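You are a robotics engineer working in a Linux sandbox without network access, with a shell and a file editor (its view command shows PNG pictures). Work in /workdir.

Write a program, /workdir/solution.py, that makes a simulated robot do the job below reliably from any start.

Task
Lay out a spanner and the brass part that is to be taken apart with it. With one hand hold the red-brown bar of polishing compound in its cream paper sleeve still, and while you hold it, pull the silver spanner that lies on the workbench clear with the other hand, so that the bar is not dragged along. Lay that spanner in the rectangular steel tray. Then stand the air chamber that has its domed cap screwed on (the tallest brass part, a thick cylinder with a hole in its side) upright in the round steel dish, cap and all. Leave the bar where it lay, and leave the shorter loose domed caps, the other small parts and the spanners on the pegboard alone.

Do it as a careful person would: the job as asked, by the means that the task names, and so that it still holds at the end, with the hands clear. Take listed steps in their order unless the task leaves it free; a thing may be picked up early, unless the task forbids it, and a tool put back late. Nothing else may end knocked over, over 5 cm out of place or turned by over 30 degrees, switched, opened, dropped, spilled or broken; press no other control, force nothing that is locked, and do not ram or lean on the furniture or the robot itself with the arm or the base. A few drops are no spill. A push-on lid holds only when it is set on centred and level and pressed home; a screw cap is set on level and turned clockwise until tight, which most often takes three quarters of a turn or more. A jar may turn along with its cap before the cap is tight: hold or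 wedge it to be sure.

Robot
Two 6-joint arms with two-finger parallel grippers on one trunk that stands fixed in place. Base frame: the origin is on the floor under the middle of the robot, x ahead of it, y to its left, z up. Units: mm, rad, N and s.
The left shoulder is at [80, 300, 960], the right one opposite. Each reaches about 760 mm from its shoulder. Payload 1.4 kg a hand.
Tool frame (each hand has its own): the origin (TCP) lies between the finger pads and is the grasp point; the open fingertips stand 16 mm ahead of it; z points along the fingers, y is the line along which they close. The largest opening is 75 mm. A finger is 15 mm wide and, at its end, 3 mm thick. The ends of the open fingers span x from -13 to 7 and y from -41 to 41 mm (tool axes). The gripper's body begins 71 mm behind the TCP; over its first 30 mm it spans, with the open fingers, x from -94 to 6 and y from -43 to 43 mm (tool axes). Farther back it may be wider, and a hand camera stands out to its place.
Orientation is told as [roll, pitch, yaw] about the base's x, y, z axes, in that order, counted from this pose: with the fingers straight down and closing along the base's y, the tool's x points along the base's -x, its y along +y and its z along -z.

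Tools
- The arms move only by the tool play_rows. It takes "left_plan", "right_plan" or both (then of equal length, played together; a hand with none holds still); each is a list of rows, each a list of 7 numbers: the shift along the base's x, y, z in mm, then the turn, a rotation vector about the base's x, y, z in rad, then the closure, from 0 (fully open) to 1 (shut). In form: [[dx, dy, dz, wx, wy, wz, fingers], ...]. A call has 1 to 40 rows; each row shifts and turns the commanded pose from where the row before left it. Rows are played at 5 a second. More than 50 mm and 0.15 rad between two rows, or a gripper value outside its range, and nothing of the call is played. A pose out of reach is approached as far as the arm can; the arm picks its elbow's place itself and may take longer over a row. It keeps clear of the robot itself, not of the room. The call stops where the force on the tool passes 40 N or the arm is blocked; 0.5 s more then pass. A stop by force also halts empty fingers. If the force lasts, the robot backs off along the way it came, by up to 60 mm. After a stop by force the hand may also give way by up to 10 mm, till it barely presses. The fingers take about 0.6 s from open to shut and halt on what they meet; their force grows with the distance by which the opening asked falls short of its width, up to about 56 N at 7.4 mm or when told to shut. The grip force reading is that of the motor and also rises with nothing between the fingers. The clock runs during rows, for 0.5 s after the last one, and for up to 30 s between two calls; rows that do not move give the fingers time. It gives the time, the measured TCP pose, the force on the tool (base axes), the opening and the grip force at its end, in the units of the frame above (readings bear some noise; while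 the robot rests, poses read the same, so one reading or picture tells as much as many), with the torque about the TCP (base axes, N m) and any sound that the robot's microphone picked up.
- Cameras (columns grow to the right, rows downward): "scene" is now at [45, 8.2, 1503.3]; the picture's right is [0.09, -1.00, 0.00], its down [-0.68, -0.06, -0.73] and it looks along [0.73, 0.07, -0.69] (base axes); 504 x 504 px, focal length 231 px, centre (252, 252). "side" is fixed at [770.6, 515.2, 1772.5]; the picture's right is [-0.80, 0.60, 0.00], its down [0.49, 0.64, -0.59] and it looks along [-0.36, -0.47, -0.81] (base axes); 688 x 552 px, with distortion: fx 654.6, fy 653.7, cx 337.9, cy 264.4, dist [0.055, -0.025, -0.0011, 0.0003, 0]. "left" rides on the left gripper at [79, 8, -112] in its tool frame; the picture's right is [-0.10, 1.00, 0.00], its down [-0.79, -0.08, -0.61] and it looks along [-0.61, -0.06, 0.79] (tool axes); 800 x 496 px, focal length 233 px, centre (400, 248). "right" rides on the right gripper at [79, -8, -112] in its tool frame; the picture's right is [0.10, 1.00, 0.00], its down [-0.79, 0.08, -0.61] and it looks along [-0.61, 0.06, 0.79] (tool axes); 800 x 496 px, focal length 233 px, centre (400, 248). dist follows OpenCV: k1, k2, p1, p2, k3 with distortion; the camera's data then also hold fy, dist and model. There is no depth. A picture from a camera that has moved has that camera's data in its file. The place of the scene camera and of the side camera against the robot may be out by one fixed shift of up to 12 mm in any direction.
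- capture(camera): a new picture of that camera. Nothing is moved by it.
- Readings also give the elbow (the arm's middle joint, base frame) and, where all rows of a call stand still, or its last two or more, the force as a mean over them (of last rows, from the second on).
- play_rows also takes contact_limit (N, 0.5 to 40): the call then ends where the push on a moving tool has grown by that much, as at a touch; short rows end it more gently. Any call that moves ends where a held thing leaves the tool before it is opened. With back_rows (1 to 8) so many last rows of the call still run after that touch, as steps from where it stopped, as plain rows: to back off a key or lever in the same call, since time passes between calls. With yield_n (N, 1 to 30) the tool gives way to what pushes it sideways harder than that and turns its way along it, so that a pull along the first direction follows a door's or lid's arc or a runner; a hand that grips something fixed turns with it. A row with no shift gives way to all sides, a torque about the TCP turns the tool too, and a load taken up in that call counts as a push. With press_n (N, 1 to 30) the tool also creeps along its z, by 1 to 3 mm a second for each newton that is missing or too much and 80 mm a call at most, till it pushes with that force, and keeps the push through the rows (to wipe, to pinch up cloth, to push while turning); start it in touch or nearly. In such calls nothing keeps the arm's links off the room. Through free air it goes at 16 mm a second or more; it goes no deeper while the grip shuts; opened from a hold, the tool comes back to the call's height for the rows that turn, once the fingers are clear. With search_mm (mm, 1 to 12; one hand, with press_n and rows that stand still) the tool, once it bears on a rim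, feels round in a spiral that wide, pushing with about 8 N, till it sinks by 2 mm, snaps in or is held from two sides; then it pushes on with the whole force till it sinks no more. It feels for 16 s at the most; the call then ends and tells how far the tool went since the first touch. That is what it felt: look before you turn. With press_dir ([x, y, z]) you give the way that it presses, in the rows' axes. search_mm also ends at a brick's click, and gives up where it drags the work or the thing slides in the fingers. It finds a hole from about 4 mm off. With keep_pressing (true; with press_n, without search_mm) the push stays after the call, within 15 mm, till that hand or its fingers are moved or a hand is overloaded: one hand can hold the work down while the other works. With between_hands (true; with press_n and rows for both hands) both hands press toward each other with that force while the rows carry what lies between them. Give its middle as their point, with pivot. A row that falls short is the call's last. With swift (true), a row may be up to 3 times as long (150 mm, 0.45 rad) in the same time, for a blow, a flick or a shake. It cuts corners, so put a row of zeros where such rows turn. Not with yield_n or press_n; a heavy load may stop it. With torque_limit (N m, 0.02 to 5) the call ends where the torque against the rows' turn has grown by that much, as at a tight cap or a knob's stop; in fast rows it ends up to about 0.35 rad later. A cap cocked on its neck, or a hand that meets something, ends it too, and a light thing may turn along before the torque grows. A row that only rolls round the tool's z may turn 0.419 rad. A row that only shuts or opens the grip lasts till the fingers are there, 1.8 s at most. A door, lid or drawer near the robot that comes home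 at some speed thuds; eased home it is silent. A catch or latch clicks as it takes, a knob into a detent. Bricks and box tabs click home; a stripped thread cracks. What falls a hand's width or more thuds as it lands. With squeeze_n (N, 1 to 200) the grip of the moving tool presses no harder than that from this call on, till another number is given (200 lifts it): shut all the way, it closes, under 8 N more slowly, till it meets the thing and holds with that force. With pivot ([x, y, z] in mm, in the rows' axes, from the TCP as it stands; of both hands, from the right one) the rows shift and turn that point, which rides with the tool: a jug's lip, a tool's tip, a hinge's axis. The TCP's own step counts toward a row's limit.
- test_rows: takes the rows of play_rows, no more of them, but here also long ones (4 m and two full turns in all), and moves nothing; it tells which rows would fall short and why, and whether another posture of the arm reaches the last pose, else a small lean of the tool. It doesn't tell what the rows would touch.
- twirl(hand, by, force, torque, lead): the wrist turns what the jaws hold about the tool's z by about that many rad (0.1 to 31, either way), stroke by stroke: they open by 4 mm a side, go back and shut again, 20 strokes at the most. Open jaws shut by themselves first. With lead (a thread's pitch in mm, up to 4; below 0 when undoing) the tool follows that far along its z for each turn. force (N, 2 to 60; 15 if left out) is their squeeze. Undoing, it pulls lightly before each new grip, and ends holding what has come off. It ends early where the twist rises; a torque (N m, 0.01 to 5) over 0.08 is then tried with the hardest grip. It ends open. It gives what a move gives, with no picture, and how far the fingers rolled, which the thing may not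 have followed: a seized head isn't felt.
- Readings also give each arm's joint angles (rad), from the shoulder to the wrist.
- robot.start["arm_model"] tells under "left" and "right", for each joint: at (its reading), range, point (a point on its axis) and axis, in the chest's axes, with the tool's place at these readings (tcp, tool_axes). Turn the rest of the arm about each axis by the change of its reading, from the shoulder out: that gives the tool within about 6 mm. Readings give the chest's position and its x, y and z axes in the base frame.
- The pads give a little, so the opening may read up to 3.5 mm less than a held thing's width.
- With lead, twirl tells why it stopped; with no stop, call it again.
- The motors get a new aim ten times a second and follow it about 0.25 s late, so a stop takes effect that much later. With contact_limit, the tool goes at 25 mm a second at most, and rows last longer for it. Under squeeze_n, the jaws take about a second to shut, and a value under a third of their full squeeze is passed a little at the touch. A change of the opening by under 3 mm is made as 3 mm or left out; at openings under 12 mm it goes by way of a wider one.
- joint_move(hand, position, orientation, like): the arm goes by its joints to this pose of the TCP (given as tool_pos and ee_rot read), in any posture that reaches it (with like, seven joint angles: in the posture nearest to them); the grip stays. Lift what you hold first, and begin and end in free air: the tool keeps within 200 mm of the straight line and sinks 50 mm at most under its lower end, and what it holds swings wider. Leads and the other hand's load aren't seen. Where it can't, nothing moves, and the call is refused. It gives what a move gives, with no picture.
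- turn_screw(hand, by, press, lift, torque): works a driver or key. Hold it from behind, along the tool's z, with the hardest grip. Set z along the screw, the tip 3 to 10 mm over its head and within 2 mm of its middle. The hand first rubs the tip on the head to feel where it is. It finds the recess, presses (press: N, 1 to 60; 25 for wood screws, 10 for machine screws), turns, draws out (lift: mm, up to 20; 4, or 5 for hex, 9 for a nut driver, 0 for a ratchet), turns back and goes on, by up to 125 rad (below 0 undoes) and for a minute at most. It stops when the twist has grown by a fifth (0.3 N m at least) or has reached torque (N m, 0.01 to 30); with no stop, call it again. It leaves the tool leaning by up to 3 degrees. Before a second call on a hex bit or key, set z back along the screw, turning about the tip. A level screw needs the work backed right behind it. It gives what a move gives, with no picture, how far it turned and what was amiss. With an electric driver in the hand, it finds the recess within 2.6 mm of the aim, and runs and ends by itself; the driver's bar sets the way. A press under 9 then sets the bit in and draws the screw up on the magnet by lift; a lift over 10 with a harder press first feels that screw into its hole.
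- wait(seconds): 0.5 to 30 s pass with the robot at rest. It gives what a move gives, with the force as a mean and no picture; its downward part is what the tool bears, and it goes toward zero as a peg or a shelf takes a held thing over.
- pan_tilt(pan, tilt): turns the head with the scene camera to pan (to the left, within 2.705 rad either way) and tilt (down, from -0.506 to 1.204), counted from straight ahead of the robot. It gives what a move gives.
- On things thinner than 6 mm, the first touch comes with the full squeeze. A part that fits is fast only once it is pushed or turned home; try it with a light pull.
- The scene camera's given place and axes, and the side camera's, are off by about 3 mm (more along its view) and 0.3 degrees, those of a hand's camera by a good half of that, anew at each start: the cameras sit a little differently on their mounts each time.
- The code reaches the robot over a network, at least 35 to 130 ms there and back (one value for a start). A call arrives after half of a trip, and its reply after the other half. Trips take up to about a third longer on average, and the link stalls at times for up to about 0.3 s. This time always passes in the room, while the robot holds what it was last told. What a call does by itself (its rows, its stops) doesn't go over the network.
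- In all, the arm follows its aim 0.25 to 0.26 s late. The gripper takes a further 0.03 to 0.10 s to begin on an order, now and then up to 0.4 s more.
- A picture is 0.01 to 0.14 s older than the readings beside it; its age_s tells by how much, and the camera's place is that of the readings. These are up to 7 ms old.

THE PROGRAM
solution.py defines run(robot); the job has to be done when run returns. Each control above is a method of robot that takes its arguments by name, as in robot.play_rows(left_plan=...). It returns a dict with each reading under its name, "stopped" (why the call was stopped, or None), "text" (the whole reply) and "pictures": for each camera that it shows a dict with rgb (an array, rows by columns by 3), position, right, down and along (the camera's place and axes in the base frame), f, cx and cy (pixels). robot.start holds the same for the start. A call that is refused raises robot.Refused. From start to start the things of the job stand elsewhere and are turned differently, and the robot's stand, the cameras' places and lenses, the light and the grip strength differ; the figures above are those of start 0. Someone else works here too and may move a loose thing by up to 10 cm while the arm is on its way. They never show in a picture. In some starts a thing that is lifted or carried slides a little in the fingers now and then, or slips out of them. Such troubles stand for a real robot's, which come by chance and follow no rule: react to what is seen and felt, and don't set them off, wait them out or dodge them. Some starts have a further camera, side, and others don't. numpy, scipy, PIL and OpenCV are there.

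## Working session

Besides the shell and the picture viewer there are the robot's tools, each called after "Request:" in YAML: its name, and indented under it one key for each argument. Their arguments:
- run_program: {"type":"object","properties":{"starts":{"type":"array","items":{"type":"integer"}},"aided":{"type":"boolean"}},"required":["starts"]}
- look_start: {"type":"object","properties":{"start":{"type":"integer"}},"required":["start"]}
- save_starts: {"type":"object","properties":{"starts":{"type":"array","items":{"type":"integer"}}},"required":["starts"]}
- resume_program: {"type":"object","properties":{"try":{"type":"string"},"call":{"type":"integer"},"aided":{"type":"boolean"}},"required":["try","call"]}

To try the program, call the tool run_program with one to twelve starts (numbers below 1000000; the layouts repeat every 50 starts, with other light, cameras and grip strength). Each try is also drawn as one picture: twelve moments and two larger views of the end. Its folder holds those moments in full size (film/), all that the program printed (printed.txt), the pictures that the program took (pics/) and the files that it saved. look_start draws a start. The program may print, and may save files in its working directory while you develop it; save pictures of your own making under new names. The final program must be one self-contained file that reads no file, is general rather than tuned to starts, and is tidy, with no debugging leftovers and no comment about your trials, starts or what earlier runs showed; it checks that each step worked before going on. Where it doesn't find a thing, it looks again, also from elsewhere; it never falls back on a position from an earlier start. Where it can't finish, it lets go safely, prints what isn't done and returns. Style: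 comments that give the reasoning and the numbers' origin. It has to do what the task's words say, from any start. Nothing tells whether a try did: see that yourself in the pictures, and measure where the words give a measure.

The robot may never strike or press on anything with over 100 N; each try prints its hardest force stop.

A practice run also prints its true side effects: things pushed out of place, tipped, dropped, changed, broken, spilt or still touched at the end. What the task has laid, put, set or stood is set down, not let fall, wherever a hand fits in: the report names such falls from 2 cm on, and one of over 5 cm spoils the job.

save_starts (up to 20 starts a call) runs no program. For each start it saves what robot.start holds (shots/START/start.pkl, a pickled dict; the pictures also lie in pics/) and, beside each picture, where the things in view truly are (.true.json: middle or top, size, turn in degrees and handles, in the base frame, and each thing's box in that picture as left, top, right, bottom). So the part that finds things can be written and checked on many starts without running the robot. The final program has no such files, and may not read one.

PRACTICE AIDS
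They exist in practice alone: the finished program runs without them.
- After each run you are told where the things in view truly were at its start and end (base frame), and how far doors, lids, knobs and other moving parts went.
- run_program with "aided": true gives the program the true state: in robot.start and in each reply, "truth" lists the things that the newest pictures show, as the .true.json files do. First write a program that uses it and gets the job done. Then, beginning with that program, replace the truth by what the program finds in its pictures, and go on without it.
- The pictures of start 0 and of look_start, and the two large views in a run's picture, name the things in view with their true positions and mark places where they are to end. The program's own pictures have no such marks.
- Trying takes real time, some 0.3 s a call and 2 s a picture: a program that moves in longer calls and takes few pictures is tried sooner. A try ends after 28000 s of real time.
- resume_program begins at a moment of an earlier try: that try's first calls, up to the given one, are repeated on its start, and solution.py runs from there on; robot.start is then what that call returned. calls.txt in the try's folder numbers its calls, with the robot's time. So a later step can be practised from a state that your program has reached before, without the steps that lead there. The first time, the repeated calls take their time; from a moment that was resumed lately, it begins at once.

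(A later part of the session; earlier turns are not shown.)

```bash
cd /workdir; cat src/a_head.py src/b_view.py
```

```text
"""Lay the spanner in the tray while the bar is held, then stand the air chamber in the dish.

Units are mm, rad and N. Places are told in the bench map: the base frame as the head camera
sees it. The hands' readings are several degrees off, so each hand picture is matched to the
mottling of the bench top in that map, which tells where the hand truly is.
"""
from collections import namedtuple
from contextlib import suppress
from copy import copy

import cv2
import numpy as np
from scipy.interpolate import interp1d
from scipy.spatial import cKDTree
from scipy.spatial.distance import cdist
from scipy.spatial.transform import Rotation

BENCH = 880.0                       # height of the bench top; the fingers confirm it by touch
EX, EY, UP = np.eye(3)
HANDS = {"left": 1, "right": -1}    # the side of the base's y that each shoulder is on


class Setback(Exception):
    """A step did not work out, and is worth another try."""


class NoRoom(Setback):
    """No grip or no way is free."""


class Crowded(Setback):
    """The robot has held one arm back from the other."""


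class GiveUp(Exception):
    """The job cannot be taken further."""


# ---------------------------------------------------------------- poses
# A pose is a 4 x 4 matrix. All helpers also take stacks of them.

def unit(v):
    return v / np.maximum(np.linalg.norm(v, axis=-1, keepdims=True), 1e-9)


def dot(a, b):
    return (a * b).sum(-1)


def pose(shift=(0, 0, 0), axes=np.eye(3)):
    shift = np.asarray(shift, float)
    out = np.zeros(np.broadcast_shapes(shift.shape[:-1], axes.shape[:-2]) + (4, 4))
    out[..., :3, :3], out[..., :3, 3], out[..., 3, 3] = axes, shift, 1
    return out


def turn(vector):
    vector = np.asarray(vector, float)
    matrices = Rotation.from_rotvec(vector.reshape(-1, 3)).as_matrix()
    return matrices.reshape(vector.shape[:-1] + (3, 3))


def about(axis, angle):
    return turn(np.multiply.outer(angle, axis))


def place(T):
    return T[..., :3, 3]


def axes(T):
    return T[..., :3, :3]


def apply(T, points):
    return points @ np.swapaxes(axes(T), -1, -2) + place(T)[..., None, :]


def moved(T, shift=(0, 0, 0), spin=(0, 0, 0)):
    """T shifted, and turned about its own origin, in the outer frame's axes."""
    return pose(place(T) + shift, turn(spin) @ axes(T))


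def step_to(A, B):
    """The shift and the rotation vector that take A to B, as six numbers."""
    spin = Rotation.from_matrix(axes(B) @ np.swapaxes(axes(A), -1, -2)).as_rotvec()
    return np.concatenate([place(B) - place(A), spin], -1)


def apart(A, B):
    step = step_to(A, B)
    return np.linalg.norm(step[..., :3], axis=-1), np.linalg.norm(step[..., 3:], axis=-1)


def between(A, B, shares):
    steps = np.multiply.outer(shares, step_to(A, B))
    return moved(A, steps[..., :3], steps[..., 3:])


def in_parts(rows, size):
    """Long stacks are worked off in parts, to spare memory."""
    return np.array_split(rows, len(rows) // size + 1)


def combinations(*values):
    return [v.ravel() for v in np.meshgrid(*values, indexing="ij")]


# ---------------------------------------------------------------- pictures

CORNERS = 0.8 * np.column_stack(combinations(*[(-1, 1)] * 3))   # stand in for a unit sphere


def blur(image, sigma):
    return cv2.GaussianBlur(image, (0, 0), sigma)


def sample(image, uv):
    """Image values at any array of (column, row); zero outside the image."""
    flat = np.asarray(uv, np.float32).reshape(-1, 2)
    # cv2.remap takes no more than 32767 rows or columns, hence the folding.
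    folded = np.pad(flat, ((0, -len(flat) % 1024), (0, 0))).reshape(-1, 1024, 2)
    values = cv2.remap(image, folded, None, cv2.INTER_LINEAR).reshape((-1,) + image.shape[2:])
    return values[:len(flat)].reshape(uv.shape[:-1] + image.shape[2:])


def disc(radius):
    return cv2.getStructuringElement(cv2.MORPH_ELLIPSE, (2 * radius + 1,) * 2)


class View:
    """One picture with its camera's pose. Log colours make all cues free of the exposure."""

    def __init__(self, picture):
        self.log = np.log(picture["rgb"].astype(np.float32) + 8)
        red, green, blue = np.moveaxis(blur(self.log, 0.6), 2, 0)
        self.colour = np.dstack([(red + green + blue) / 3, red - green, green - blue])
        self.ground = None          # the bare bench's colour in each cell of the bench map
        self.camera = pose(picture["position"], Rotation.from_matrix(np.column_stack(
            [picture["right"], picture["down"], picture["along"]])).as_matrix())
        self.focal = picture["f"]
        self.centre = np.array([picture["cx"], picture["cy"]]) - 0.5
        self.free = np.pad(np.ones(np.subtract(self.log.shape[:2], 4), np.float32), 2)
        self.fields = {}

    def project(self, points):
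        local = (points - place(self.camera)) @ axes(self.camera)
        return local[..., :2] * self.focal / np.maximum(local[..., 2:], 1e-3) + self.centre

    def hide(self, spheres):
        """Leave out of all judging what the convex hull of these spheres covers."""
        points = (spheres[:, None, :3] + spheres[:, None, 3:] * CORNERS).reshape(-1, 3)
        ahead = points[(points - place(self.camera)) @ self.camera[:3, 2] > 10]
        if len(ahead):
            hull = cv2.convexHull(np.clip(self.project(ahead), -5000, 5000).astype(np.int32))
            cv2.polylines(cv2.fillConvexPoly(self.free, hull, 0), [hull], True, 0, 5)
            self.fields = {}

    def edges(self, sigma):
        """Per pixel: the edge direction at twice its angle, and whether the pixel is of use.

        Doubling the angle drops the edge's sign, as steel may be lighter or darker than its
        ground. The strength levels off softly, so that glints don't outvote faint outlines.
        """
        sigma = round(2 * sigma) / 2
        if sigma not in self.fields:
            dy, dx = np.gradient(blur(self.log, 0.8), axis=(0, 1))
            xx, xy, yy = [(a * b).mean(2) for a, b in ((dx, dx), (dx, dy), (dy, dy))]
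            tensor = np.dstack([xx - yy, 2 * xy, xx + yy]) * self.free[..., None]
            grain = max(np.median(xx + yy), 0.006 ** 2)
            if sigma:
                tensor = blur(tensor, sigma)
            power = tensor[..., 2:] + 1e-9
            strength = np.sqrt(power) / (np.sqrt(power) + 3 * np.sqrt(grain))
            self.fields[sigma] = np.dstack([tensor[..., :2] / power * strength, self.free])
        return self.fields[sigma]


class BenchMap:
    """The bench top as the head camera saw it, laid out flat."""

    CELL = 2.0                          # finer than the head camera's 3 mm a pixel
    CORNER = np.array([260.0, -760.0])  # the map covers all that the arms can reach
    ROWS, COLUMNS = 760, 350

    def __init__(self, view):
        x, y = np.meshgrid(np.arange(self.COLUMNS) * self.CELL, np.arange(self.ROWS) * self.CELL)
        self.cells = np.dstack([x + self.CORNER[0], y + self.CORNER[1], 0 * x + BENCH])
        self.mottling, self.smooth = self.flatten(view)
        self.bare = self.bare_in(view)
        self.learn_ground(view)

    @classmethod
    def cell_of(cls, points):
        return (points[..., :2] - cls.CORNER) / cls.CELL

    @classmethod
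    def outline_of(cls, points):
        return cv2.convexHull(cls.cell_of(points).round().astype(np.int32))

    def bare_in(self, view):
        """The cells in which a view shows the bare bench."""
        smooth = self.flatten(view)[1] > 0
        # Most of what is smooth 450 to 700 mm ahead is bench; its hue tells the rest of it.
        hue = sample(blur(view.colour, 1), view.project(self.cells))[..., 1:]
        ahead = smooth & (abs(self.cells[..., 0] - 575) < 125)
        if not ahead.any():
            return ahead
        alike = smooth & (abs(hue - np.median(hue[ahead], 0)) < (0.09, 0.2)).all(2)
        # The floors of tray and dish are smooth too, but are islands of under 20000 mm2.
        _, labels, stats, _ = cv2.connectedComponentsWithStats(alike.astype(np.uint8))
        return alike & (stats[labels, cv2.CC_STAT_AREA] * self.CELL ** 2 > 25000)

    def clutter(self, views, known):
        """Points 8 mm apart that fill whatever else may stand on the bench.

        A line of sight that ends on bare bench has passed through air, and nothing stands over
        air. The known things, given as points, count as air, and so does all before the bench.
        """
        bare = [np.float32(self.bare_in(view)) for view in views]
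        behind_edge = np.maximum.accumulate(cv2.dilate(bare[0], np.ones((151, 1))), 1)
        in_sight = sample(views[0].free, views[0].project(self.cells))
        standing = cv2.erode(np.uint8(behind_edge * in_sight), disc(6))
        for points in known:
            hull = self.outline_of(points)
            cv2.polylines(cv2.fillConvexPoly(standing, hull, 0), [hull], True, 0, 16)
        standing, found = standing[::4, ::4], []
        for height in range(0, 200, 8):
            level = self.cells[::4, ::4] + height * UP
            for view, mask in zip(views, bare):
                eye = place(view.camera)
                landing = eye + (level - eye) * (eye[2] - BENCH) / max(eye[2] - BENCH - height, 1)
                standing = standing * (sample(mask, self.cell_of(landing)) < 0.5)
            # Stains and shadows come out as slivers or up to 16 mm high, and are not counted.
            standing = cv2.morphologyEx(standing, cv2.MORPH_OPEN, np.ones((3, 3)))
            if height > 16:
                found.append(level[standing > 0])
        return np.concatenate(found)

    def learn_ground(self, view):
        """Sheen and shade change the bench's colour from place to place and view to view."""
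        uv = view.project(self.cells)
        weight = (self.bare * (sample(view.free, uv) > 0.99)).astype(np.float32)[..., None]
        colour = sample(view.colour, uv) * weight
        overall = colour.sum((0, 1)) / (weight.sum() + 1e-6)
        sigma = 35 / self.CELL
        view.ground = (blur(colour, sigma) + 0.01 * overall) / (blur(weight, sigma)[..., None] + 0.01)

    def flatten(self, view):
        """The mottling that a view shows in each cell, and the cells where it shows it."""
        uv = view.project(self.cells)
        offset = self.cells - place(view.camera)
        depth = offset @ view.camera[:3, 2]
        pixel_length = depth / view.focal * np.linalg.norm(offset, axis=2) / -offset[..., 2]
        grey = view.log.mean(2)
        # Near a hand camera a cell spans several pixels, which must be averaged first.
        grey = np.where(depth < 0.6 * self.CELL * view.focal,
                        sample(blur(grey, 1.6), uv), sample(blur(grey, 0.6), uv))
        # Mottles are about 15 mm across and change by under 3 % a mm; things have steeper edges.
        seen = (sample(view.free, uv) > 0.99) & (pixel_length < 9)
        steep = np.hypot(*np.gradient(blur(grey, 1))) > 0.03 * self.CELL
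        smooth = cv2.erode((seen & ~steep).astype(np.uint8), disc(2))
        smooth = cv2.morphologyEx(smooth, cv2.MORPH_OPEN, disc(3)).astype(np.float32)

        def mean(values, mm):
            return blur(values * smooth, mm / self.CELL) / (blur(smooth, mm / self.CELL) + 1e-4)

        # A band pass removes grain and lighting; damping by its local power tames shadows.
        band = mean(grey, 2.5) - mean(grey, 12)
        power = mean(band ** 2, 15)
        usual = np.median(power[smooth > 0]) if smooth.any() else 1.0
        return (2 * band * np.sqrt(usual) / (power + usual) * smooth).astype(np.float32), smooth

    def register(self, view, tcp, guess=None):
        """Put a hand's view where its mottling matches the map's.

        Returns the correction (shift, and turn about the TCP) and the correlation reached.
        Without a guess, all turns up to 9 degrees are tried.
        """
        as_read = view.camera
        lever = place(as_read) - tcp

        def camera(fix):
            return pose(tcp + fix[:3] + turn(fix[3:]) @ lever, turn(fix[3:]) @ axes(as_read))

        def rays(fix, count):
            view.camera = camera(fix)
            values, smooth = self.flatten(view)
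            chosen = np.flatnonzero(smooth)
            chosen = chosen[::len(chosen) // count + 1]
            offsets = self.cells.reshape(-1, 3)[chosen] - place(view.camera)
            return offsets @ turn(fix[3:]), values.ravel()[chosen]

        def landing(fix, directions):
            spin = turn(fix[3:])
            eye, down = tcp + fix[:3] + spin @ lever, directions @ spin.T
            return self.cell_of(eye + down * (BENCH - eye[2]) / np.minimum(down[:, 2:], -1e-3))

        def refine(fix, directions, values, layers):
            # Gauss-Newton, tied weakly to the start so that a narrow view cannot wander off.
            start, tie = fix, 10 / np.array([6, 6, 6, 0.04, 0.04, 0.04]) ** 2
            nudges = np.diag([0.1, 0.1, 0.1, 1e-4, 1e-4, 1e-4])
            for _ in range(12):
                cells = landing(fix, directions)
                found = sample(layers, cells)
                mapped, slope, weight = found[:, 0], found[:, 1:3], found[:, 3]
                match = weight @ (values * mapped) / np.sqrt(
                    (weight @ values ** 2 + 20) * (weight @ mapped ** 2 + 20))
                miss = values - match * mapped
                jacobian = np.array([dot(landing(fix + n, directions) - cells, slope) / n.sum()
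                                     for n in nudges])
                weighted = jacobian * weight / (1 + miss ** 2)
                fix = fix + np.linalg.solve(weighted @ jacobian.T * max(match, 0.3) + np.diag(tie),
                                            weighted @ miss - tie * (fix - start))
            return fix, match

        def layers_of(mottling):
            return np.dstack([mottling, *np.gradient(mottling)[::-1],
                              cv2.erode(self.smooth, disc(1))])

        coarse = layers_of(blur(self.mottling, 1.5))
        directions, values = rays(np.zeros(6) if guess is None else guess, 3000)
        if len(values) < 300:
            return guess, 0.0
        starts = [guess]
        if guess is None:
            spins = np.radians(np.transpose(combinations(*[np.arange(-9, 9.1, 1.5)] * 3)))
            tries = np.pad(spins[np.linalg.norm(spins, axis=1) < np.radians(9.1)], ((0, 0), (3, 0)))
            fits = [values @ sample(coarse, landing(t, directions))[:, 0] for t in tries]
            starts = tries[np.argsort(fits)[-30:]]
        fix = max((refine(s, directions, values, coarse) for s in starts), key=lambda r: r[1])[0]
        fix, match = refine(fix, *rays(fix, 20000), layers_of(self.mottling))
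        view.camera = camera(fix)
        self.learn_ground(view)
        return fix, match
```

```bash
cd /workdir; cat src/c_shapes.py
```

```text
# ---------------------------------------------------------------- the things' shapes
# Sizes were measured in close-up pictures. Each thing's frame has its origin under its middle,
# on the surface that it rests on, and x along its length.

def line(start, end, spacing):
    count = max(2, int(np.linalg.norm(np.subtract(end, start)) / spacing) + 1)
    return np.linspace(start, end, count)


def arc(x, y, radius, start, end, z, spacing):
    count = max(3, int(np.radians(abs(end - start)) * radius / spacing) + 1)
    angle = np.radians(np.linspace(start, end, count))
    return np.column_stack([x + radius * np.cos(angle), y + radius * np.sin(angle), 0 * angle + z])


def rectangle(half_x, half_y, corner, z, spacing):
    """A rectangle with round corners, counter-clockwise."""
    bends = [arc(sx * (half_x - corner), sy * (half_y - corner), corner, a, a + 90, z, spacing)
             for sx, sy, a in ((1, 1, 0), (-1, 1, 90), (-1, -1, 180), (1, -1, 270))]
    sides = [line(bends[i - 1][-1], bends[i][0], spacing)[:-1] for i in range(4)]
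    return np.concatenate([part for pair in zip(sides, bends) for part in pair])


def lattice(xs, ys, zs):
    return np.column_stack(combinations(xs, ys, zs)).astype(float)


# Colours as ranges of (brightness, red over green, green over blue), in natural logs, less
# those of the bare bench nearby. They span what the head and hand cameras show of each.
GROUND = ((-0.6, -0.05, -0.2), (0.15, 0.05, 0.1))
CREAM = ((0.35, -0.08, -0.15), (1.4, 0.1, 0.15))
RED_BROWN = ((-0.6, 0.15, -0.1), (0.5, 0.8, 0.25))
STEEL = ((0.25, -0.15, -0.3), (1.6, 0.1, 0.03))
DULL_STEEL = ((-0.2, -0.15, -0.45), (1.4, 0.1, -0.03))
BRASS = ((-1.1, 0.08, 0.1), (0.0, 0.4, 0.55))
COLOUR_SLACK = np.array([0.15, 0.05, 0.08])


class Shape:
    """What a thing looks like, and the room that it takes.

    edges    polylines that show in a picture
    feet     polylines at the foot of a wall, which show only to an eye on their right
    patches  pairs of points and the colour to be seen there
    solid    points that fill the thing, for keeping clear of it
    period   the turn about z after which it looks the same; 0 for a round thing
    """

    def __init__(self, edges, patches, solid, period, feet=()):
        lines = list(edges) + list(feet)
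        self.points = np.concatenate([(c[1:] + c[:-1]) / 2 for c in lines])
        self.tangents = unit(np.concatenate([np.diff(c, axis=0) for c in lines]))
        self.is_foot = np.arange(len(self.points)) >= sum(len(c) - 1 for c in edges)
        self.patches, self.solid, self.period = patches, solid, period
        self.middle = (solid.min(0) + solid.max(0)) / 2
        self.lengthwise = EX if period else UP
        self.relief = None

    def underside(self, T):
        """How high the thing's lowest point is above the bench."""
        return (T[..., 2, :3] @ self.solid.T).min(-1) + T[..., 2, 3] - BENCH

    def yaw_range(self, T):
        """A round thing that has fallen over is no longer the same all round."""
        return self.period or 2 * np.pi * (T[2, 2] < 0.9)

    def varied(self, T, steps):
        """Poses from rows of a shift in x and y and a turn about the thing's middle."""
        middles = moved(T @ pose(self.middle), steps * (1, 1, 0), steps * UP)
        if self.relief is not None:
            middles = np.concatenate([self.settled(part) for part in in_parts(middles, 500)])
        return middles @ pose(-self.middle)

    def lying_on(self, relief):
        """The same shape, whose varied poses come to rest on a bench map of heights."""
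        shape = copy(self)
        shape.relief = relief
        return shape

    def settled(self, middles):
        """One picture barely tells height from distance, so the height is reckoned instead: the
        thing sinks and tips lengthwise until its middle is as low as the relief allows."""
        points = apply(middles, self.solid - self.middle)
        heading = unit(axes(middles) @ self.lengthwise * (1, 1, 0))
        along = dot(points - place(middles)[:, None], heading[:, None])
        lack = sample(self.relief, BenchMap.cell_of(points)) + BENCH - points[..., 2]
        slopes = np.arange(-16, 17) * 0.02
        rises = np.array([(lack - slope * along).max(1) for slope in slopes])
        return moved(middles, np.outer(rises.min(0), UP),
                     np.cross(heading, UP) * slopes[rises.argmin(0), None])

    def facing(self, poses, eye):
        """The poses in which the edges and patches are drawn for this eye."""
        return poses

    def contour(self, poses, eye, every):
        """Points on the edges at these poses, their directions, and which of them show."""
        turned = np.swapaxes(axes(poses), -1, -2)
        points, tangents = apply(poses, self.points[::every]), self.tangents[::every] @ turned
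        outward = np.cross(self.tangents[::every], UP) @ turned
        return points, tangents, ~self.is_foot[::every] | (dot(outward, eye - points) > 0)


class TurnedShape(Shape):
    """A domed part turned about its z. It is drawn for an eye on its -x side and follows the
    eye round; the dome's outline also tips to stay square to the line of sight."""

    def __init__(self, edges, patches, solid, dome_height, dome_radius):
        self.dome_centre = dome_height * UP
        dome = arc(0, 0, dome_radius, -90, 90, 0, 3)[:, ::-1] + self.dome_centre
        super().__init__(edges + [dome], patches, solid, 0)
        self.on_dome = np.arange(len(self.points)) > len(self.points) - len(dome)

    def facing(self, poses, eye):
        axis = poses[:, :3, 2]
        side = unit(np.cross(axis, place(poses) - eye))
        return pose(place(poses), np.stack([np.cross(side, axis), side, axis], 2))

    def contour(self, poses, eye, every):
        poses = self.facing(poses, eye)
        points, tangents, shown = super().contour(poses, eye, every)
        centre = apply(poses, self.dome_centre[None])
        sight, side = unit(centre[:, 0] - eye), poses[:, :3, 1]
        tipped = np.stack([sight, side, np.cross(sight, side)], 1)
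        dome = self.on_dome[::every]
        points[:, dome] = centre + (self.points[::every][dome] - self.dome_centre) @ tipped
        tangents[:, dome] = self.tangents[::every][dome] @ tipped
        return points, tangents, shown


def spanner_shape():
    # 174 long: a ring of 21 x 9 at -x, a shaft 12.5 wide whose middle is 3.8 above the bench,
    # and a head of 30 x 6.5 whose 13 jaw is set at 15 degrees.
    x = np.arange(-66, 62, 2.5)
    half_width = np.interp(x, (-66, -45, 25, 48, 61), (6.4, 5.9, 6.4, 7.1, 9))
    shaft = [np.column_stack([x, s * half_width, 0 * x + 3.8]) for s in (1, -1)]
    ring = [arc(-76.5, 0, 10.5, 0, 360, 8, 2), arc(-76.5, 0, 7.2, 0, 360, 9, 2)]
    ring_feet = [arc(-76.5, 0, 10.5, 45, 315, 0.3, 2), arc(-76.5, 0, 7.2, 360, 0, 0.3, 2)]
    head = pose((74.5, 0, 0), about(UP, np.radians(15)))
    jaws = [apply(head, line(start, (-1.9, s * 6.6, 6.5), 2))
            for s in (1, -1) for start in ((-5.3, 0, 6.5), (12, s * 6.6, 6.5))]
    cheeks, cheek_feet = [[apply(head, arc(0, 0, 15, *span, z, 2))
                           for span in ((33, 135), (-135, -33))] for z in (5.5, 0.3)]
    edges = shaft + ring + jaws + cheeks
    along = np.linspace(-55, 55, 8)
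    patches = [(lattice(along, [0], [5]), STEEL), (lattice(along, [-19, 19], [2]), GROUND)]
    feet = ring_feet + cheek_feet
    return Shape(edges, patches, np.concatenate(edges + feet)[::2], 2 * np.pi, feet)


def bar_shape():
    # 120 x 36 x 26; the sleeve ends 36 short of the +x end.
    return Shape([rectangle(60, 18, 1.5, 25.5, 3), line((24, -18, 26), (24, 18, 26), 3)],
                 [(lattice([-52, -30, -8, 15], [-11, 0, 11], [26]), CREAM),
                  (lattice([33, 50], [-9, 0, 9], [26]), RED_BROWN)],
                 lattice(np.linspace(-60, 60, 21), np.linspace(-18, 18, 7), [2, 10, 18, 26]),
                 2 * np.pi, feet=[rectangle(60, 18, 1.5, 0.5, 6)])


def tray_shape():
    # 170 x 115 x 22 over the rim, with a floor of 156 x 101.
    return Shape([rectangle(84.5, 57, 13, 21.5, 4)],
                 [(lattice([-50, -17, 17, 50], [-25, 0, 25], [12]), STEEL)],
                 np.concatenate([rectangle(84, 56.5, 13, z, 4) for z in (2, 12, 22)]), np.pi,
                 feet=[rectangle(78, 50.5, 6, 4.5, 4)[::-1]])


def dish_shape():
    # 150 across and 42 high, with a floor 125 across.
    return Shape([arc(0, 0, 74.5, 0, 360, 41.5, 4)],
                 [(lattice([-35, 0, 35], [-35, 0, 35], [42]), DULL_STEEL),
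                  (arc(0, 0, 95, 0, 360, 30, 40), GROUND)],
                 np.concatenate([arc(0, 0, 74, 0, 360, z, 4) for z in (2, 16, 29, 42)]), 0,
                 feet=[arc(0, 0, 62.5, 360, 0, 14, 4)])


def chamber_shape():
    # A body of 30 x 42 with a flange at its foot, and on it a cap 25 across with a knurled band;
    # 87 high in all.
    flanks = [line((0, s * r, z0), (0, s * r, z1), 2.5) for s in (1, -1)
              for r, z0, z1 in ((14.6, 2, 42), (12.5, 42, 74))]
    bands = [arc(0, 0, r, 100, 260, z, 3)
             for r, z in ((15, 0.5), (15, 3.5), (14.2, 42), (13.8, 49.5), (13.8, 52.5))]
    solid = np.concatenate([arc(0, 0, 15 if z < 80 else 7, 0, 360, z, 6)
                            for z in np.linspace(0, 87, 12)])
    patches = [(lattice([0], [-6, 6], [0, 12, 24, 36]), BRASS),
               (lattice([0], [-5, 5], [48, 58, 68]), BRASS),
               (lattice([0], [-26, 26], [0, 15, 30, 45]), GROUND)]
    return TurnedShape(flanks + bands, patches, solid, 74.5, 13)


SHAPES = {"bar": bar_shape(), "spanner": spanner_shape(), "tray": tray_shape(),
          "dish": dish_shape(), "chamber": chamber_shape()}


# ---------------------------------------------------------------- finding things

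# edges   how well the picture's edges fit the pose       score   the same times the colours' fit
Sighting = namedtuple("Sighting", "pose edges score")


def likeness(shape, views, poses, slack):
    """How well the views' edges follow the shape's at each pose: 0 by chance, near 1 at best.

    Edges count up to about slack mm away. What no view shows counts as chance.
    """
    every = max(1, int(slack))
    total, shown, full = np.zeros(len(poses)), np.zeros(len(poses)), np.ones(len(poses))
    for view in views:
        eye = place(view.camera)
        distance = np.linalg.norm(place(poses).mean(0) - eye)
        field = view.edges(0.4 * slack * view.focal / distance)
        for first in range(0, len(poses), 4000):
            part = slice(first, first + 4000)
            points, tangents, facing = shape.contour(poses[part], eye, every)
            uv = view.project(points)
            du, dv = np.moveaxis(view.project(points + tangents) - uv, -1, 0)
            found = sample(field, uv)
            agree = (found[..., 0] * (dv * dv - du * du) - found[..., 1] * 2 * du * dv)
            total[part] += dot(agree / (du * du + dv * dv + 1e-9), facing)
            shown[part] += dot(found[..., 2], facing)
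            full[part] = facing.sum(1)
    return total / np.maximum(shown, 0.6 * full * len(views))


def patch_fit(view, poses, points, colours):
    """How many of the points show a colour in the given range, and how many are in view."""
    uv = view.project(apply(poses, points))
    ground = sample(view.ground, BenchMap.cell_of(place(poses)))
    colour = sample(view.colour, uv) - ground[:, None]
    excess = (colour - np.clip(colour, *colours)) / COLOUR_SLACK
    free = sample(view.free, uv)
    return dot(np.exp(-np.minimum(dot(excess, excess), 20)), free), free.sum(1)


def colour_fit(shape, views, poses):
    """From 0 to 1: how well the shape's patches have their colours at each pose."""
    # A thing that is off the bench is in the tray or the dish, and has no bare bench beside it.
    on_bench = shape.underside(poses) < 2
    fit, count = 1.0, 0
    for patch in shape.patches:
        right, shown = np.sum([patch_fit(view, shape.facing(poses, place(view.camera)), *patch)
                               for view in views], 0)
        counts = on_bench | (patch[1] is not GROUND)
        fit, count = fit * (right / (shown + 1e-3)) ** counts, count + counts
    return fit ** (1 / count)


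def climb(merit, best, moves, slacks):
    """Pattern search for the row of numbers with the highest merit(rows, slack)."""
    pattern = np.transpose(combinations(*[(0, -1, 1)] * len(moves))) @ moves
    for slack in slacks:
        for _ in range(8):
            tries = best + pattern * slack * 0.7
            choice = merit(tries, slack).argmax()
            best = tries[choice]
            if choice == 0:
                break
    return best


def polish(shape, views, start, doubt=0.0):
    """The pose near start at which the edges fit best, less that doubt for each mm away."""
    def merit(steps, slack):
        return (likeness(shape, views, shape.varied(start, steps), slack)
                - doubt * np.linalg.norm(steps[:, :2], axis=1))

    # A turn of 1/60 rad moves a thing's outline by about 1 mm.
    moves = [EX, EY, UP / 60] if shape.yaw_range(start) else [EX, EY]
    best = shape.varied(start, climb(merit, np.zeros(3), moves, (4, 2, 1, 0.5, 0.25))[None])
    edges = likeness(shape, views, best, 0.25)[0]
    return Sighting(best[0], edges, edges * colour_fit(shape, views, best)[0])


def search(shape, views, about_there, reach):
    """Sightings of a thing that rests as in about_there, within reach of that in x and y.

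    The first view proposes poses, by colours and then by edges; all views together judge them.
    """
    step, view = 5.0, views[0]
    x, y = combinations(*[np.arange(-r, r + 1, step) for r in reach])
    shifts = np.column_stack([x, y, 0 * x])
    # Where bare bench shows at the thing's middle, no turn of it needs trying.
    core = shape.middle + lattice([-3, 3], [-3, 3], [0])
    bare, shown = patch_fit(view, shape.varied(about_there, shifts), core, GROUND)
    shifts = shifts[(bare < 0.9 * shown) | (np.hypot(x, y) < 2 * step)]
    # Turns of 0.13 rad move the ends of the longest things by no more than a step.
    yaws = np.arange(0, max(shape.yaw_range(about_there), 0.1), 0.13)
    poses = np.concatenate([shape.varied(about_there, shifts + yaw * UP) for yaw in yaws])
    tint = np.concatenate([colour_fit(shape, [view], part) for part in in_parts(poses, 5000)])
    shortlist = np.argsort(-tint)[:max(10000, np.sum(tint > 0.6))]
    poses = poses[shortlist]
    scores = likeness(shape, [view], poses, step) * tint[shortlist]
    middles = place(poses @ pose(shape.middle))
    # Either end may be the one in front: the ends differ only in small details.
    ends = np.outer([0, np.pi] if yaws[-1] > np.pi else [0], UP)
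    found = []
    for _ in range(5):
        best = scores.argmax()
        scores[np.linalg.norm(middles - middles[best], axis=1) < 15] = -1
        found += [polish(shape, views, start) for start in shape.varied(poses[best], ends)]
    return found
```

```bash
cd /workdir; cat src/d_arm.py src/e_plan.py
```

```text
# ---------------------------------------------------------------- the arms

DOWN = np.diag([-1.0, 1.0, -1.0])   # the tool's axes with the fingers straight down
WIDEST, EMPTY = 75.0, 7.0           # the fingers' opening at most, and with nothing between them


def leaning(yaw, pitch, tilt=0):
    """Tool axes, from degrees: the fingers point down, are pitched toward the heading yaw, and
    the line along which they close is tilted out of level."""
    angles = np.stack(np.broadcast_arrays(yaw, tilt, -np.asarray(pitch)), -1)
    return Rotation.from_euler("ZXY", angles, degrees=True).as_matrix() @ DOWN


def beads(start, end, count, radius):
    """A row of spheres as (x, y, z, radius)."""
    centres = np.moveaxis(np.linspace(start, end, count), 0, -2)
    return np.concatenate([centres, np.full(centres.shape[:-1] + (1,), radius)], -1)


def swollen(points, radius):
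    return np.column_stack([points, np.full(len(points), radius)])


def carried(T, spheres):
    centres = apply(T, spheres[:, :3])
    return np.concatenate([centres, np.broadcast_to(spheres[:, 3:], centres.shape[:-1] + (1,))], -1)


def hand_parts(opening):
    """The two fingers, the gripper's body and the camera as spheres in the tool frame.

    A finger is a triangular plate that widens from x = -13..7 at its tip to -94..7 at its root.
    """
    rows = ((13, -10, 2, 3), (3, -19, 3, 4), (-8, -28, 3, 5), (-20, -39, 3, 6),
            (-33, -62, 4, 9), (-48, -81, 4, 13))
    fingers = [np.concatenate([beads((back, s * (opening / 2 + r), z),
                                     (7 - r, s * (opening / 2 + r), z), count, r)
                               for z, back, count, r in rows]) for s in (1, -1)]
    body = [beads((-76, y, -78), (-12, y, -78), 3, 21) for y in (-28, 0, 28)]
    motor = beads((-44, 0, -105), (-44, 0, -170), 3, 34)
    camera = [beads((5, 0, -113), (60, 0, -113), 4, 11), beads((88, -7, -113), (88, 7, -113), 2, 19)]
    return fingers + [np.concatenate(body + [motor]), np.concatenate(camera)]


class Arm:
    """One arm: its geometry, how far its readings are off, and its plain moves."""

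    # Lengths and joint ranges as in robot.start["arm_model"]. The angles are counted as turn of
    # the shoulder, lean of the upper arm, elbow, and the wrist's pitch, swing and roll.
    UPPER, FORE, CRANK, WRIST = 264.0, np.hypot(245, 60), np.arctan2(60, 245), 74.0
    WRIST_TO_TCP = np.array([44.0, 0, 166.2])
    # The elbow keeps a bend of 0.25 rad, which leaves 4 mm of reach to make up for its sag.
    LOWEST = np.array([-2.5, -1.536, CRANK + 0.25, -1.536, -1.536, -2.059])
    HIGHEST = np.array([2.5, 2.059, 3.054, 1.536, 1.536, 2.059])

    def __init__(self, robot, hand):
        self.robot, self.hand, self.side = robot, hand, HANDS[hand]
        self.base = np.array([60, 300 * self.side, 960.0])
        self.shift, self.spin = np.zeros((2, 3))    # from the pose as read to the true one
        self.closure = 0.0
        self.load = None        # the name of what is carried
        self.first_seat = None  # its pose in the tool frame when it was gripped
        self.seat = None        # the same as last seen
        self.note(robot.start)

    def note(self, reply):
        lean = Rotation.from_euler("xyz", reply[self.hand + "_ee_rot"]).as_matrix()
        self.read = pose(reply[self.hand + "_tool_pos"], lean @ DOWN)
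        self.opening = reply[self.hand + "_opening"]

    def heading(self, tcp):
        offset = place(tcp) - self.base
        return about(UP, np.arctan2(offset[..., 1], offset[..., 0]))

    def corrected(self, tcp, sign=1):
        """The true pose for one as read, or with sign -1 the other way round. The error in
        angle stays much the same when it is turned along with the shoulder."""
        return moved(tcp, sign * self.shift, self.heading(tcp) @ (sign * self.spin))

    @property
    def tcp(self):
        return self.corrected(self.read)

    def is_truly_at(self, tcp):
        self.shift, spin = np.split(step_to(self.read, tcp), 2)
        self.spin = spin @ self.heading(self.read)

    def joints(self, tcp):
        """The joint angles for true poses. Out of reach, the elbow comes out straight."""
        read = self.corrected(tcp, -1)
        x, z = read[..., :3, 0], read[..., :3, 2]
        wrist = place(read) - axes(read) @ self.WRIST_TO_TCP - self.base
        yaw = np.arctan2(wrist[..., 1], wrist[..., 0])
        ahead = about(UP, yaw)[..., 0]
        swing = np.arcsin(np.clip(dot(z, np.cross(UP, ahead)), -1, 1))
        pitch = np.arctan2(dot(z, ahead), z[..., 2]) % (2 * np.pi)
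        out = dot(wrist, ahead) - 20 - self.WRIST * np.sin(pitch)
        high = wrist[..., 2] - self.WRIST * np.cos(pitch)
        bend = np.arccos(np.clip((out ** 2 + high ** 2 - self.UPPER ** 2 - self.FORE ** 2)
                                 / (2 * self.UPPER * self.FORE), -1, 1))
        lean = np.arctan2(out, high) - np.arctan2(self.FORE * np.sin(bend),
                                                  self.UPPER + self.FORE * np.cos(bend))
        unrolled = np.cos(pitch)[..., None] * ahead - np.sin(pitch)[..., None] * UP
        roll = np.arctan2(dot(np.cross(unrolled, x), z), dot(unrolled, x))
        elbow = bend + self.CRANK
        return np.stack([yaw, lean, elbow, pitch - lean - elbow, swing, roll], -1)

    def leeway(self, joints):
        """How far the nearest joint is from its limit."""
        return np.minimum(joints - self.LOWEST, self.HIGHEST - joints).min(-1)

    def posture(self, joints):
        """The true tool poses at these joint angles, and the links as rows of spheres."""
        yaw, lean, elbow, bow, swing, roll = np.moveaxis(joints, -1, 0)
        ahead, pitch = about(UP, yaw)[..., 0], lean + elbow + bow

        def ray(angle):
            return np.sin(angle)[..., None] * ahead + np.cos(angle)[..., None] * UP

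        at_shoulder = self.base + 20 * ahead
        at_elbow = at_shoulder + self.UPPER * ray(lean)
        at_bow = at_elbow + self.FORE * ray(lean + elbow - self.CRANK)
        at_wrist = at_bow + self.WRIST * ray(pitch)
        z = np.cos(swing)[..., None] * ray(pitch) + np.sin(swing)[..., None] * np.cross(UP, ahead)
        unrolled = ray(pitch + np.pi / 2)
        x = np.cos(roll)[..., None] * unrolled + np.sin(roll)[..., None] * np.cross(z, unrolled)
        tool = np.stack([x, np.cross(z, x), z], -1)
        # The links' radii include 8 mm for their places being known less well than the hand's.
        links = [beads(at_shoulder, at_elbow, 5, 48), beads(at_elbow, at_bow, 6, 45),
                 beads(at_wrist, at_wrist - 45 * unrolled, 2, 40)]
        return self.corrected(pose(at_wrist + tool @ self.WRIST_TO_TCP, tool)), links

    def spheres(self, joints, opening):
        tcp, links = self.posture(joints)
        return np.concatenate([carried(tcp, np.concatenate(hand_parts(opening)))] + links, -2)

    def play(self, steps, closures=None, **options):
        """Play rows of six numbers, with the present closure unless others are given."""
        closures = [self.closure] * len(steps) if closures is None else closures
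        rows = np.column_stack([steps, closures]).tolist()
        for first in range(0, len(rows), 40):
            reply = self.robot.play_rows(**{self.hand + "_plan": rows[first:first + 40]}, **options)
            self.note(reply)
            if self.load and self.opening < EMPTY:
                raise Setback(f"the {self.load} has slipped out")
            if reply["stopped"]:
                raise Setback(reply["stopped"])
            if "would meet the other arm" in reply["text"]:
                raise Crowded("the arms are in each other's way")

    def follow(self, path, pace, pause=0):
        """Follow true poses at up to pace mm a row. The rows start from the pose as read, so the
        lead that the command has over the soft joints is kept."""
        path = np.concatenate([self.read[None], self.corrected(path, -1)])
        shift, spin = apart(path[:-1], path[1:])
        progress = np.r_[0, np.cumsum(np.maximum(shift / pace, spin / min(0.13, pace / 200)))]
        path = path[np.searchsorted(progress, np.linspace(0, progress[-1], int(progress[-1]) + 2))]
        self.play(np.pad(step_to(path[:-1], path[1:]), ((0, pause), (0, 0))))

    def line_to(self, goal, pace=15):
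        """A straight move, and a row's rest in which the joints creep to their place."""
        self.follow(between(self.tcp, goal, np.linspace(0, 1, 200)), pace, pause=1)

    def distance(self, goal, way):
        return dot(place(self.tcp) - place(goal), way)

    def withdraw(self, way, distance):
        """Move that far, or as far as the other arm allows. Friction swallows up to 30 mm when
        the arm turns back, so the rest is asked for again."""
        start = self.tcp
        with suppress(Crowded):
            for _ in range(5):
                if self.distance(start, way) < distance - 6:
                    self.line_to(moved(start, distance * way), 12)

    def align(self, goal, way, tolerance):
        """Bring the hand onto the line that leads from the goal along way."""
        for _ in range(6):
            aim = moved(goal, self.distance(goal, way) * way)
            shift, spin = apart(self.tcp, aim)
            if shift < tolerance and spin < tolerance / 80:
                break
            self.line_to(between(self.tcp, aim, 0.8))

    def descend(self, goal, way, until):
        """Come down the line that leads from the goal along way, until that far before the goal
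        or until something bears the hand. Returns the distance left.

        The force reading jumps with the joints' friction, so a touch is told by the hand falling
        behind its command instead; the arm gives by about 1 mm for 0.4 N. Friction swallows up
        to 30 mm at the outset, and after that up to half of a step.
        """
        left, behind, under_way = self.distance(goal, way), 0, False
        while left > until + 1.5 and behind < (30 if not under_way else 7 if left < 6 else 13):
            step, before = min(np.clip(left / 2, 5, 20), left - until), self.tcp
            # Steering a hand that is held up would only wind up its joints.
            start = before if under_way and behind > 3 else moved(goal, left * way)
            self.line_to(moved(start, -step * way), 10)
            lag = step + 2 * self.distance(before, UP) / way[2]
            left, behind = self.distance(goal, way), max(behind + lag, 0) * (under_way or lag > 0)
            under_way |= lag <= 0
        return left

    def set_fingers(self, opening, squeeze=200):
        """The fingers go by 6 mm a row, so that they nudge a thing into line and don't knock it."""
        count = int(abs(opening - self.opening) / 6) + 1
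        openings = np.r_[np.linspace(self.opening, opening, count + 1)[1:], [opening] * 3]
        closures = np.clip(1 - openings / WIDEST, 0, 1)
        self.closure = closures[-1]
        self.play(np.zeros((len(closures), 6)), closures, squeeze_n=squeeze)
# ---------------------------------------------------------------- choosing grips and paths

# poses    tool poses in the thing's frame        held     the same once the fingers have shut
# costs    how awkward each of them is            pinch    where the pads bear, in the tool frame
# widths   that the opening may read on it        opening  of the fingers on their way in
# squeeze  in N                                   stand_off, lift   the free way before and after
Grips = namedtuple("Grips", "poses held costs pinch widths opening squeeze stand_off lift")
TIPS, PADS = np.array([-3, 0, 12.0]), np.array([-4, 0, 0.0])


def across(offset, yaw, pitch, tilt, middle, opening):
    """Grips on a long thing whose middle is at that height, at offsets along it."""
    tool = leaning(yaw, pitch, tilt)
    poses = pose(np.outer(offset, EX) + middle * UP - tool @ TIPS, tool)
    # Each is slid in the fingers' plane until the lowest corner of a fingertip is on the bench.
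    lowest = apply(poses, lattice((-13, 7), (-opening / 2, opening / 2), [16]))[..., 2].min(1)
    rise = UP - tool[:, 2:, 1] * tool[:, :, 1]
    return moved(poses, -rise * (lowest / rise[:, 2])[:, None])


def bar_grips():
    # At a tilt of 24 degrees the upper fingertip still reaches 8 mm down the bar's side, and the
    # opening spans 43 instead of 36.
    offset, yaw, pitch, tilt = combinations(np.linspace(-48, 48, 5), (0, 180),
                                            np.arange(-30, 51, 10), np.linspace(-24, 24, 9))
    poses = across(offset, yaw, pitch, tilt, 13, 62)
    costs = (offset / 70) ** 2 + (tilt / 12) ** 2 + ((pitch - 15) / 50) ** 2
    return Grips(poses, poses, costs, TIPS, (31, 47), 62, 14, 65, 0)


def spanner_grips():
    # The fingertips go down to the bench, as the shaft is only 5 thick. Far out, the wrist can't
    # stand square to a spanner that lies crosswise; the shutting fingers then swivel it into line.
    # They ride up on it ever more easily as that angle grows, hence its steep cost.
    offset, yaw, pitch, tilt, swivel = combinations(
        np.linspace(-45, 45, 7), (0, 180), np.arange(-24, 49, 8), (-6, 0, 6), np.arange(-32, 33, 8))
    costs = (offset / 30) ** 2 + (tilt / 4) ** 2 + ((pitch - 10) / 40) ** 2 + (swivel / 10) ** 2
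    return Grips(across(offset, yaw + swivel, pitch, tilt, 4, 20),
                 across(offset, yaw, pitch, tilt, 4, 20), costs, TIPS, (8, 18), 48, 40, 55, 45)


def chamber_grips():
    # The body is taken rather than the cap, and deep rather than with the fingertips; shallow
    # grips and steep pitches are there for a chamber that has fallen over.
    height, depth, yaw, pitch = combinations((30, 64), (0, 8), np.arange(0, 360, 15),
                                             np.arange(-90, 101, 10))
    tool = leaning(yaw, pitch)
    poses = pose(np.outer(height, UP) - tool @ PADS - tool[:, :, 2] * depth[:, None], tool)
    costs = 2 * (height > 42) + depth / 8 + ((pitch - 35) / 30) ** 2
    return Grips(poses, poses, costs, PADS, (22, 34), 60, 25, 90, 55)


GRIPS = {"bar": bar_grips(), "spanner": spanner_grips(), "chamber": chamber_grips()}
HOMES = {"spanner": "tray", "chamber": "dish"}
FLOORS = {"tray": 4.0, "dish": 14.0}    # above the bench
# Where they come to rest, in the frame of their home. The spanner is longer than the tray and
# fits only along a diagonal.
RESTS = {"spanner": pose(FLOORS["tray"] * UP, about(UP, np.radians([30, -30, 150, -150]))),
         "chamber": pose(FLOORS["dish"] * UP, about(UP, np.radians(np.arange(0, 360, 15))))}
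TOPPLED = pose((-43, 0, 14.5), about(EY, np.pi / 2))   # the chamber on its side
RELAY = 6.0     # the cost of setting a thing down on the way to take it anew
NOTHING = np.zeros((0, 3))


def way_out(tcp):
    """The direction in the fingers' plane that is midway between upward and back along them."""
    y, z = tcp[..., :3, 1], tcp[..., :3, 2]
    return unit(UP - y[..., 2:] * y - z)


def backed_off(tcp, distance):
    return moved(tcp, distance * way_out(tcp))


def specks(name, poses):
    """The named thing at these poses, as spheres of no size."""
    return carried(poses, swollen(SHAPES[name].solid[::4], 0))


def gap_to_points(spheres, tree, horizon=90):
    return (tree.query(spheres[..., :3], distance_upper_bound=horizon)[0] - spheres[..., 3]).min(-1)


def gap_to_spheres(spheres, others):
    flat = spheres.reshape(-1, 4)
    gaps = [(cdist(part[:, :3], others[:, :3]) - others[:, 3]).min(1) - part[:, 3]
            for part in in_parts(flat, 10000)]
    return np.concatenate(gaps).reshape(spheres.shape[:-1]).min(-1)


def tightness(gap):
    """The cost of passing something by that many mm."""
    return np.where(gap > 2, 4 * np.maximum(1 - gap / 20, 0) ** 2, np.inf)


class Room:
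    """Where everything is, and what the arms can do there."""

    def __init__(self, arms):
        self.arms = arms
        self.things = {}
        self.clutter = cKDTree(NOTHING)
        self.front_edge = None  # the x at which the bench begins
        self.berth = 25         # the robot stops its arms when they are up to this far apart
        self.tried = []         # tool poses that have been gone for; a second try takes another

    def other(self, arm):
        return next(a for a in self.arms if a is not arm)

    def solid(self, name):
        in_hand = [arm.tcp @ arm.seat for arm in self.arms if arm.load == name]
        return apply(in_hand[0] if in_hand else self.things[name], SHAPES[name].solid)

    def relief(self, without):
        """A bench map of the heights on which a thing could lie. Rims are drawn 6 mm wide."""
        heights = np.zeros((BenchMap.ROWS, BenchMap.COLUMNS), np.float32)
        for name in self.things:
            if name != without:
                outline, top = BenchMap.outline_of(self.solid(name)), self.solid(name)[:, 2].max()
                cv2.polylines(heights, [outline], True, top - BENCH, 6)
                cv2.fillConvexPoly(heights, outline, FLOORS.get(name, top - BENCH))
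        return heights

    def gaps(self, spheres, without=None):
        """How far sets of spheres stay from the known things and from the clutter, whose
        outline is drawn some 8 mm too wide."""
        points = [self.solid(name) for name in self.things if name != without]
        return (gap_to_points(spheres, cKDTree(np.concatenate(points + [NOTHING]))),
                gap_to_points(spheres, self.clutter) + 8)

    def gap_to_arm(self, spheres, arm):
        return gap_to_spheres(spheres, arm.spheres(arm.joints(arm.tcp), arm.opening)) - self.berth

    def strain(self, arm, name, tcps, alone=False, roughly=False):
        """The cost of having the open hand at each pose round the named thing, of coming there
        and of lifting from there; infinite where that can't be done.

        Alone, the other arm is left out; roughly, only the joints' ranges are minded.
        """
        grips = GRIPS[name]
        joints = arm.joints(np.stack([tcps, backed_off(tcps, grips.stand_off),
                                      moved(tcps, grips.lift * UP)]))
        leeway = arm.leeway(joints).min(0)
        able = leeway > 0.02
        costs = np.where(able, 3 * np.maximum(1 - leeway / 0.3, 0) ** 2, np.inf)
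        if roughly or not able.any():
            return costs
        for tried in self.tried:
            # 40 mm or 0.3 rad away, most of this cost is gone.
            costs += 1.5 * np.exp(-(((tcps - tried) / (0.4, 0.4, 0.4, 40)) ** 2).sum((-1, -2)))
        spheres = arm.spheres(joints[:, able], grips.opening)
        gap, to_clutter = self.gaps(spheres, name)
        if not alone:
            gap = np.minimum(gap, self.gap_to_arm(spheres, self.other(arm)))
        # The fingertips may touch the bench; the rest must keep off it.
        height = spheres[..., 2] - spheres[..., 3] - BENCH
        gap = np.minimum(gap, np.where((spheres[..., 3] < 5) & (height > -8), 20, height).min(-1))
        # Clutter may be lower than it seems, so it makes a pose dear but doesn't rule it out.
        costs[able] += tightness(gap.min(0)) + 2 * np.maximum(1 - to_clutter.min(0) / 15, 0) ** 2
        return costs

    def taking(self, arm, name, alone=False):
        """The cost of each grip on the thing as it lies now."""
        grips = GRIPS[name]
        tcps = self.things[name] @ grips.poses
        costs = grips.costs + self.strain(arm, name, tcps, alone)
        swivelled = np.isfinite(costs) & (grips.poses != grips.held).any((1, 2))
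        if swivelled.any():
            after = tcps[swivelled] @ np.linalg.inv(grips.held[swivelled])
            costs[swivelled] += tightness(np.minimum(*self.gaps(specks(name, after), name)) - 5)
        return costs

    def rests(self, name):
        return self.things[HOMES[name]] @ RESTS[name]

    def homing(self, arm, name, held):
        """The cost of putting the thing home with each of these grips."""
        kinds, kind = np.unique(held, axis=0, return_inverse=True)
        return self.strain(arm, name, self.rests(name)[:, None] @ kinds, alone=True).min(0)[kind]

    def waysides(self, name):
        """Free spots on the bench where the thing may be set down to be taken anew, and the cost
        of bringing it home from each."""
        grips = GRIPS[name]
        x, y, yaw = combinations(self.front_edge + np.arange(50, 251, 40), np.arange(-360, 361, 45),
                                 np.arange(12))
        spots = pose(np.column_stack([x, y, 0 * x + BENCH]), about(UP, yaw * np.pi / 6))
        points = specks(name, spots)
        gap = np.minimum(*self.gaps(points, name))
        spots = spots[(gap > 25) & (np.percentile(points[..., 0], 15, axis=1) > self.front_edge)]
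        onward = np.full(len(spots), np.inf)
        for arm in self.arms:
            homing = grips.costs + self.homing(arm, name, grips.held)
            best = np.argsort(homing)[:12]
            again = self.strain(arm, name, spots[:, None] @ grips.poses[best], alone=True)
            onward = np.minimum(onward, RELAY + (again + homing[best]).min(1))
        return spots[np.isfinite(onward)], onward[np.isfinite(onward)]

    def bringing(self, arm, name, alone=False):
        """The cost of each grip for taking the thing home, if need be by way of a wayside."""
        held = GRIPS[name].held
        taking = self.taking(arm, name, alone)
        able = np.flatnonzero(np.isfinite(taking))
        costs = np.full(len(held), np.inf)
        if len(able):
            costs[able] = taking[able] + self.homing(arm, name, held[able])
        if costs.min() > taking.min() + RELAY:
            spots, onward = self.waysides(name)
            for grip in able[np.argsort(taking[able])[:200]]:
                aside = self.strain(arm, name, spots @ held[grip], roughly=True) + onward
                costs[grip] = min(costs[grip], taking[grip] + aside.min(initial=np.inf))
        return costs

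    def share_out(self):
        """Which arm is to hold the bar, and how, so that the other can get at the spanner."""
        def room_taken(arm, name, chosen):
            tcps = self.things[name] @ GRIPS[name].poses[chosen]
            if name == "spanner":
                tcps = np.stack([tcps, backed_off(tcps, GRIPS[name].stand_off)])
            return arm.spheres(arm.joints(tcps), GRIPS[name].opening)

        least, best = np.inf, None
        for holder in self.arms:
            puller = self.other(holder)
            holds = self.taking(holder, "bar", alone=True)
            pulls = self.bringing(puller, "spanner", alone=True)
            able = np.flatnonzero(np.isfinite(pulls))
            pulling = room_taken(puller, "spanner", able)
            for hold in np.argsort(holds):
                hopeful = holds[hold] + pulls[able] < least
                if not hopeful.any():
                    break
                gap = gap_to_spheres(pulling[:, hopeful], room_taken(holder, "bar", hold)).min(0)
                costs = holds[hold] + pulls[able][hopeful] + tightness(gap - self.berth - 4)
                if costs.min() < least:
                    least, best = costs.min(), (holder, hold)
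        if best is None:
            raise NoRoom("the bar and the spanner can't be reached together")
        return best

    def pull_goal(self, arm):
        """Where to draw the held spanner to, level over the bench: away from the bar, rather
        toward the tray, and as far as there is room for, 120 mm at most."""
        heading, length = combinations(np.arange(16) * np.pi / 8, (0, 30, 60, 90, 120))
        pulls = about(UP, heading)[..., 0] * length[:, None]
        paths = moved(arm.tcp, np.linspace(0, 1, 13)[:, None, None] * pulls)
        joints = arm.joints(np.concatenate([paths, moved(paths[-1:], GRIPS["spanner"].lift * UP)]))
        # At the outset things or a joint's limit may be close; they only must not get closer.
        gaps, leeway = self.clearance(arm, joints), arm.leeway(joints)
        free = ((gaps >= np.minimum(gaps[0] - 1, 20)).all((0, 2))
                & (leeway >= np.minimum(leeway[0], 0.1)).all(0))
        ends = specks("spanner", paths[-1] @ arm.seat)
        from_bar = gap_to_points(ends, cKDTree(self.solid("bar")), np.inf)
        from_tray = np.linalg.norm(place(paths[-1]) - place(self.things["tray"]), axis=1)
        return paths[-1, np.argmax(np.where(free, from_bar + length / 2 - from_tray / 2, -np.inf))]

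    def clearance(self, arm, joints):
        """How far the arm and its load stay from each kind of hindrance, along the last axis."""
        spheres, gaps = arm.spheres(joints, arm.opening), []
        if arm.load:
            load = specks(arm.load, arm.posture(joints)[0] @ arm.seat)
            spheres = np.concatenate([spheres, load], -2)
            # A load that slips out must land on the bench, with 30 mm to bounce in.
            gaps.append(load[..., 0].mean(-1) - self.front_edge - 30)
        gaps += [*self.gaps(spheres, arm.load), self.gap_to_arm(spheres, self.other(arm))]
        return np.stack(gaps + [(spheres[..., 2] - spheres[..., 3]).min(-1) - BENCH], -1)

    def path(self, arm, goal):
        """True poses from the hand to the goal: straight lines in joint space, by way of two
        postures that are drawn at random, mostly higher and nearer than the ends."""
        ends = arm.joints(np.array([arm.tcp, goal]))
        at_ends = np.minimum(self.clearance(arm, ends), 30) - 2
        random = np.random.default_rng(0)
        best, least = None, np.inf
        for spread in (0, 0.05, 0.1, 0.2, 0.3, 0.45, 0.6):
            swerve = random.normal((0, -1, 0.3, 0.5, 0, 0), 0.7, (40 if spread else 1, 2, 6))
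            shares = random.uniform(0, 0.3, swerve.shape[:2] + (1,))
            ways = np.clip(ends + shares * (ends[::-1] - ends) + spread * swerve,
                           np.minimum(arm.LOWEST + 0.03, ends.min(0)),
                           np.maximum(arm.HIGHEST - 0.03, ends.max(0)))
            for first, second in ways:
                corners = np.array([ends[0], first, second, ends[1]])
                # 0.03 rad at a joint moves the hand by 20 mm at most.
                progress = np.r_[0, np.cumsum(abs(np.diff(corners, axis=0)).max(1) + 1e-6)]
                if 100 * progress[-1] > least:
                    continue
                along = interp1d(progress, corners, axis=0)
                joints = along(np.linspace(0, progress[-1], int(progress[-1] / 0.03) + 2))
                # The hand trails its command by up to 20 mm, so 30 are asked for on the way.
                way = np.linalg.norm(place(arm.posture(joints)[0])[:, None]
                                     - place(np.array([arm.tcp, goal])), axis=2)
                gaps = self.clearance(arm, joints)
                lack = (np.minimum((at_ends + 0.15 * way[..., None]).min(1), 30) - gaps).max()
                cost = 100 * progress[-1] + 8 * max(lack, 0)
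                if cost < least and (gaps > np.minimum(at_ends.min(0) - 2, 6)).all():
                    best, least, least_lack = along(np.linspace(0, progress[-1], 600)), cost, lack
            if best is not None and least_lack < 2:
                break
        if best is None:
            raise NoRoom(f"no way is free for the {arm.hand} hand")
        return arm.posture(best)[0]
```

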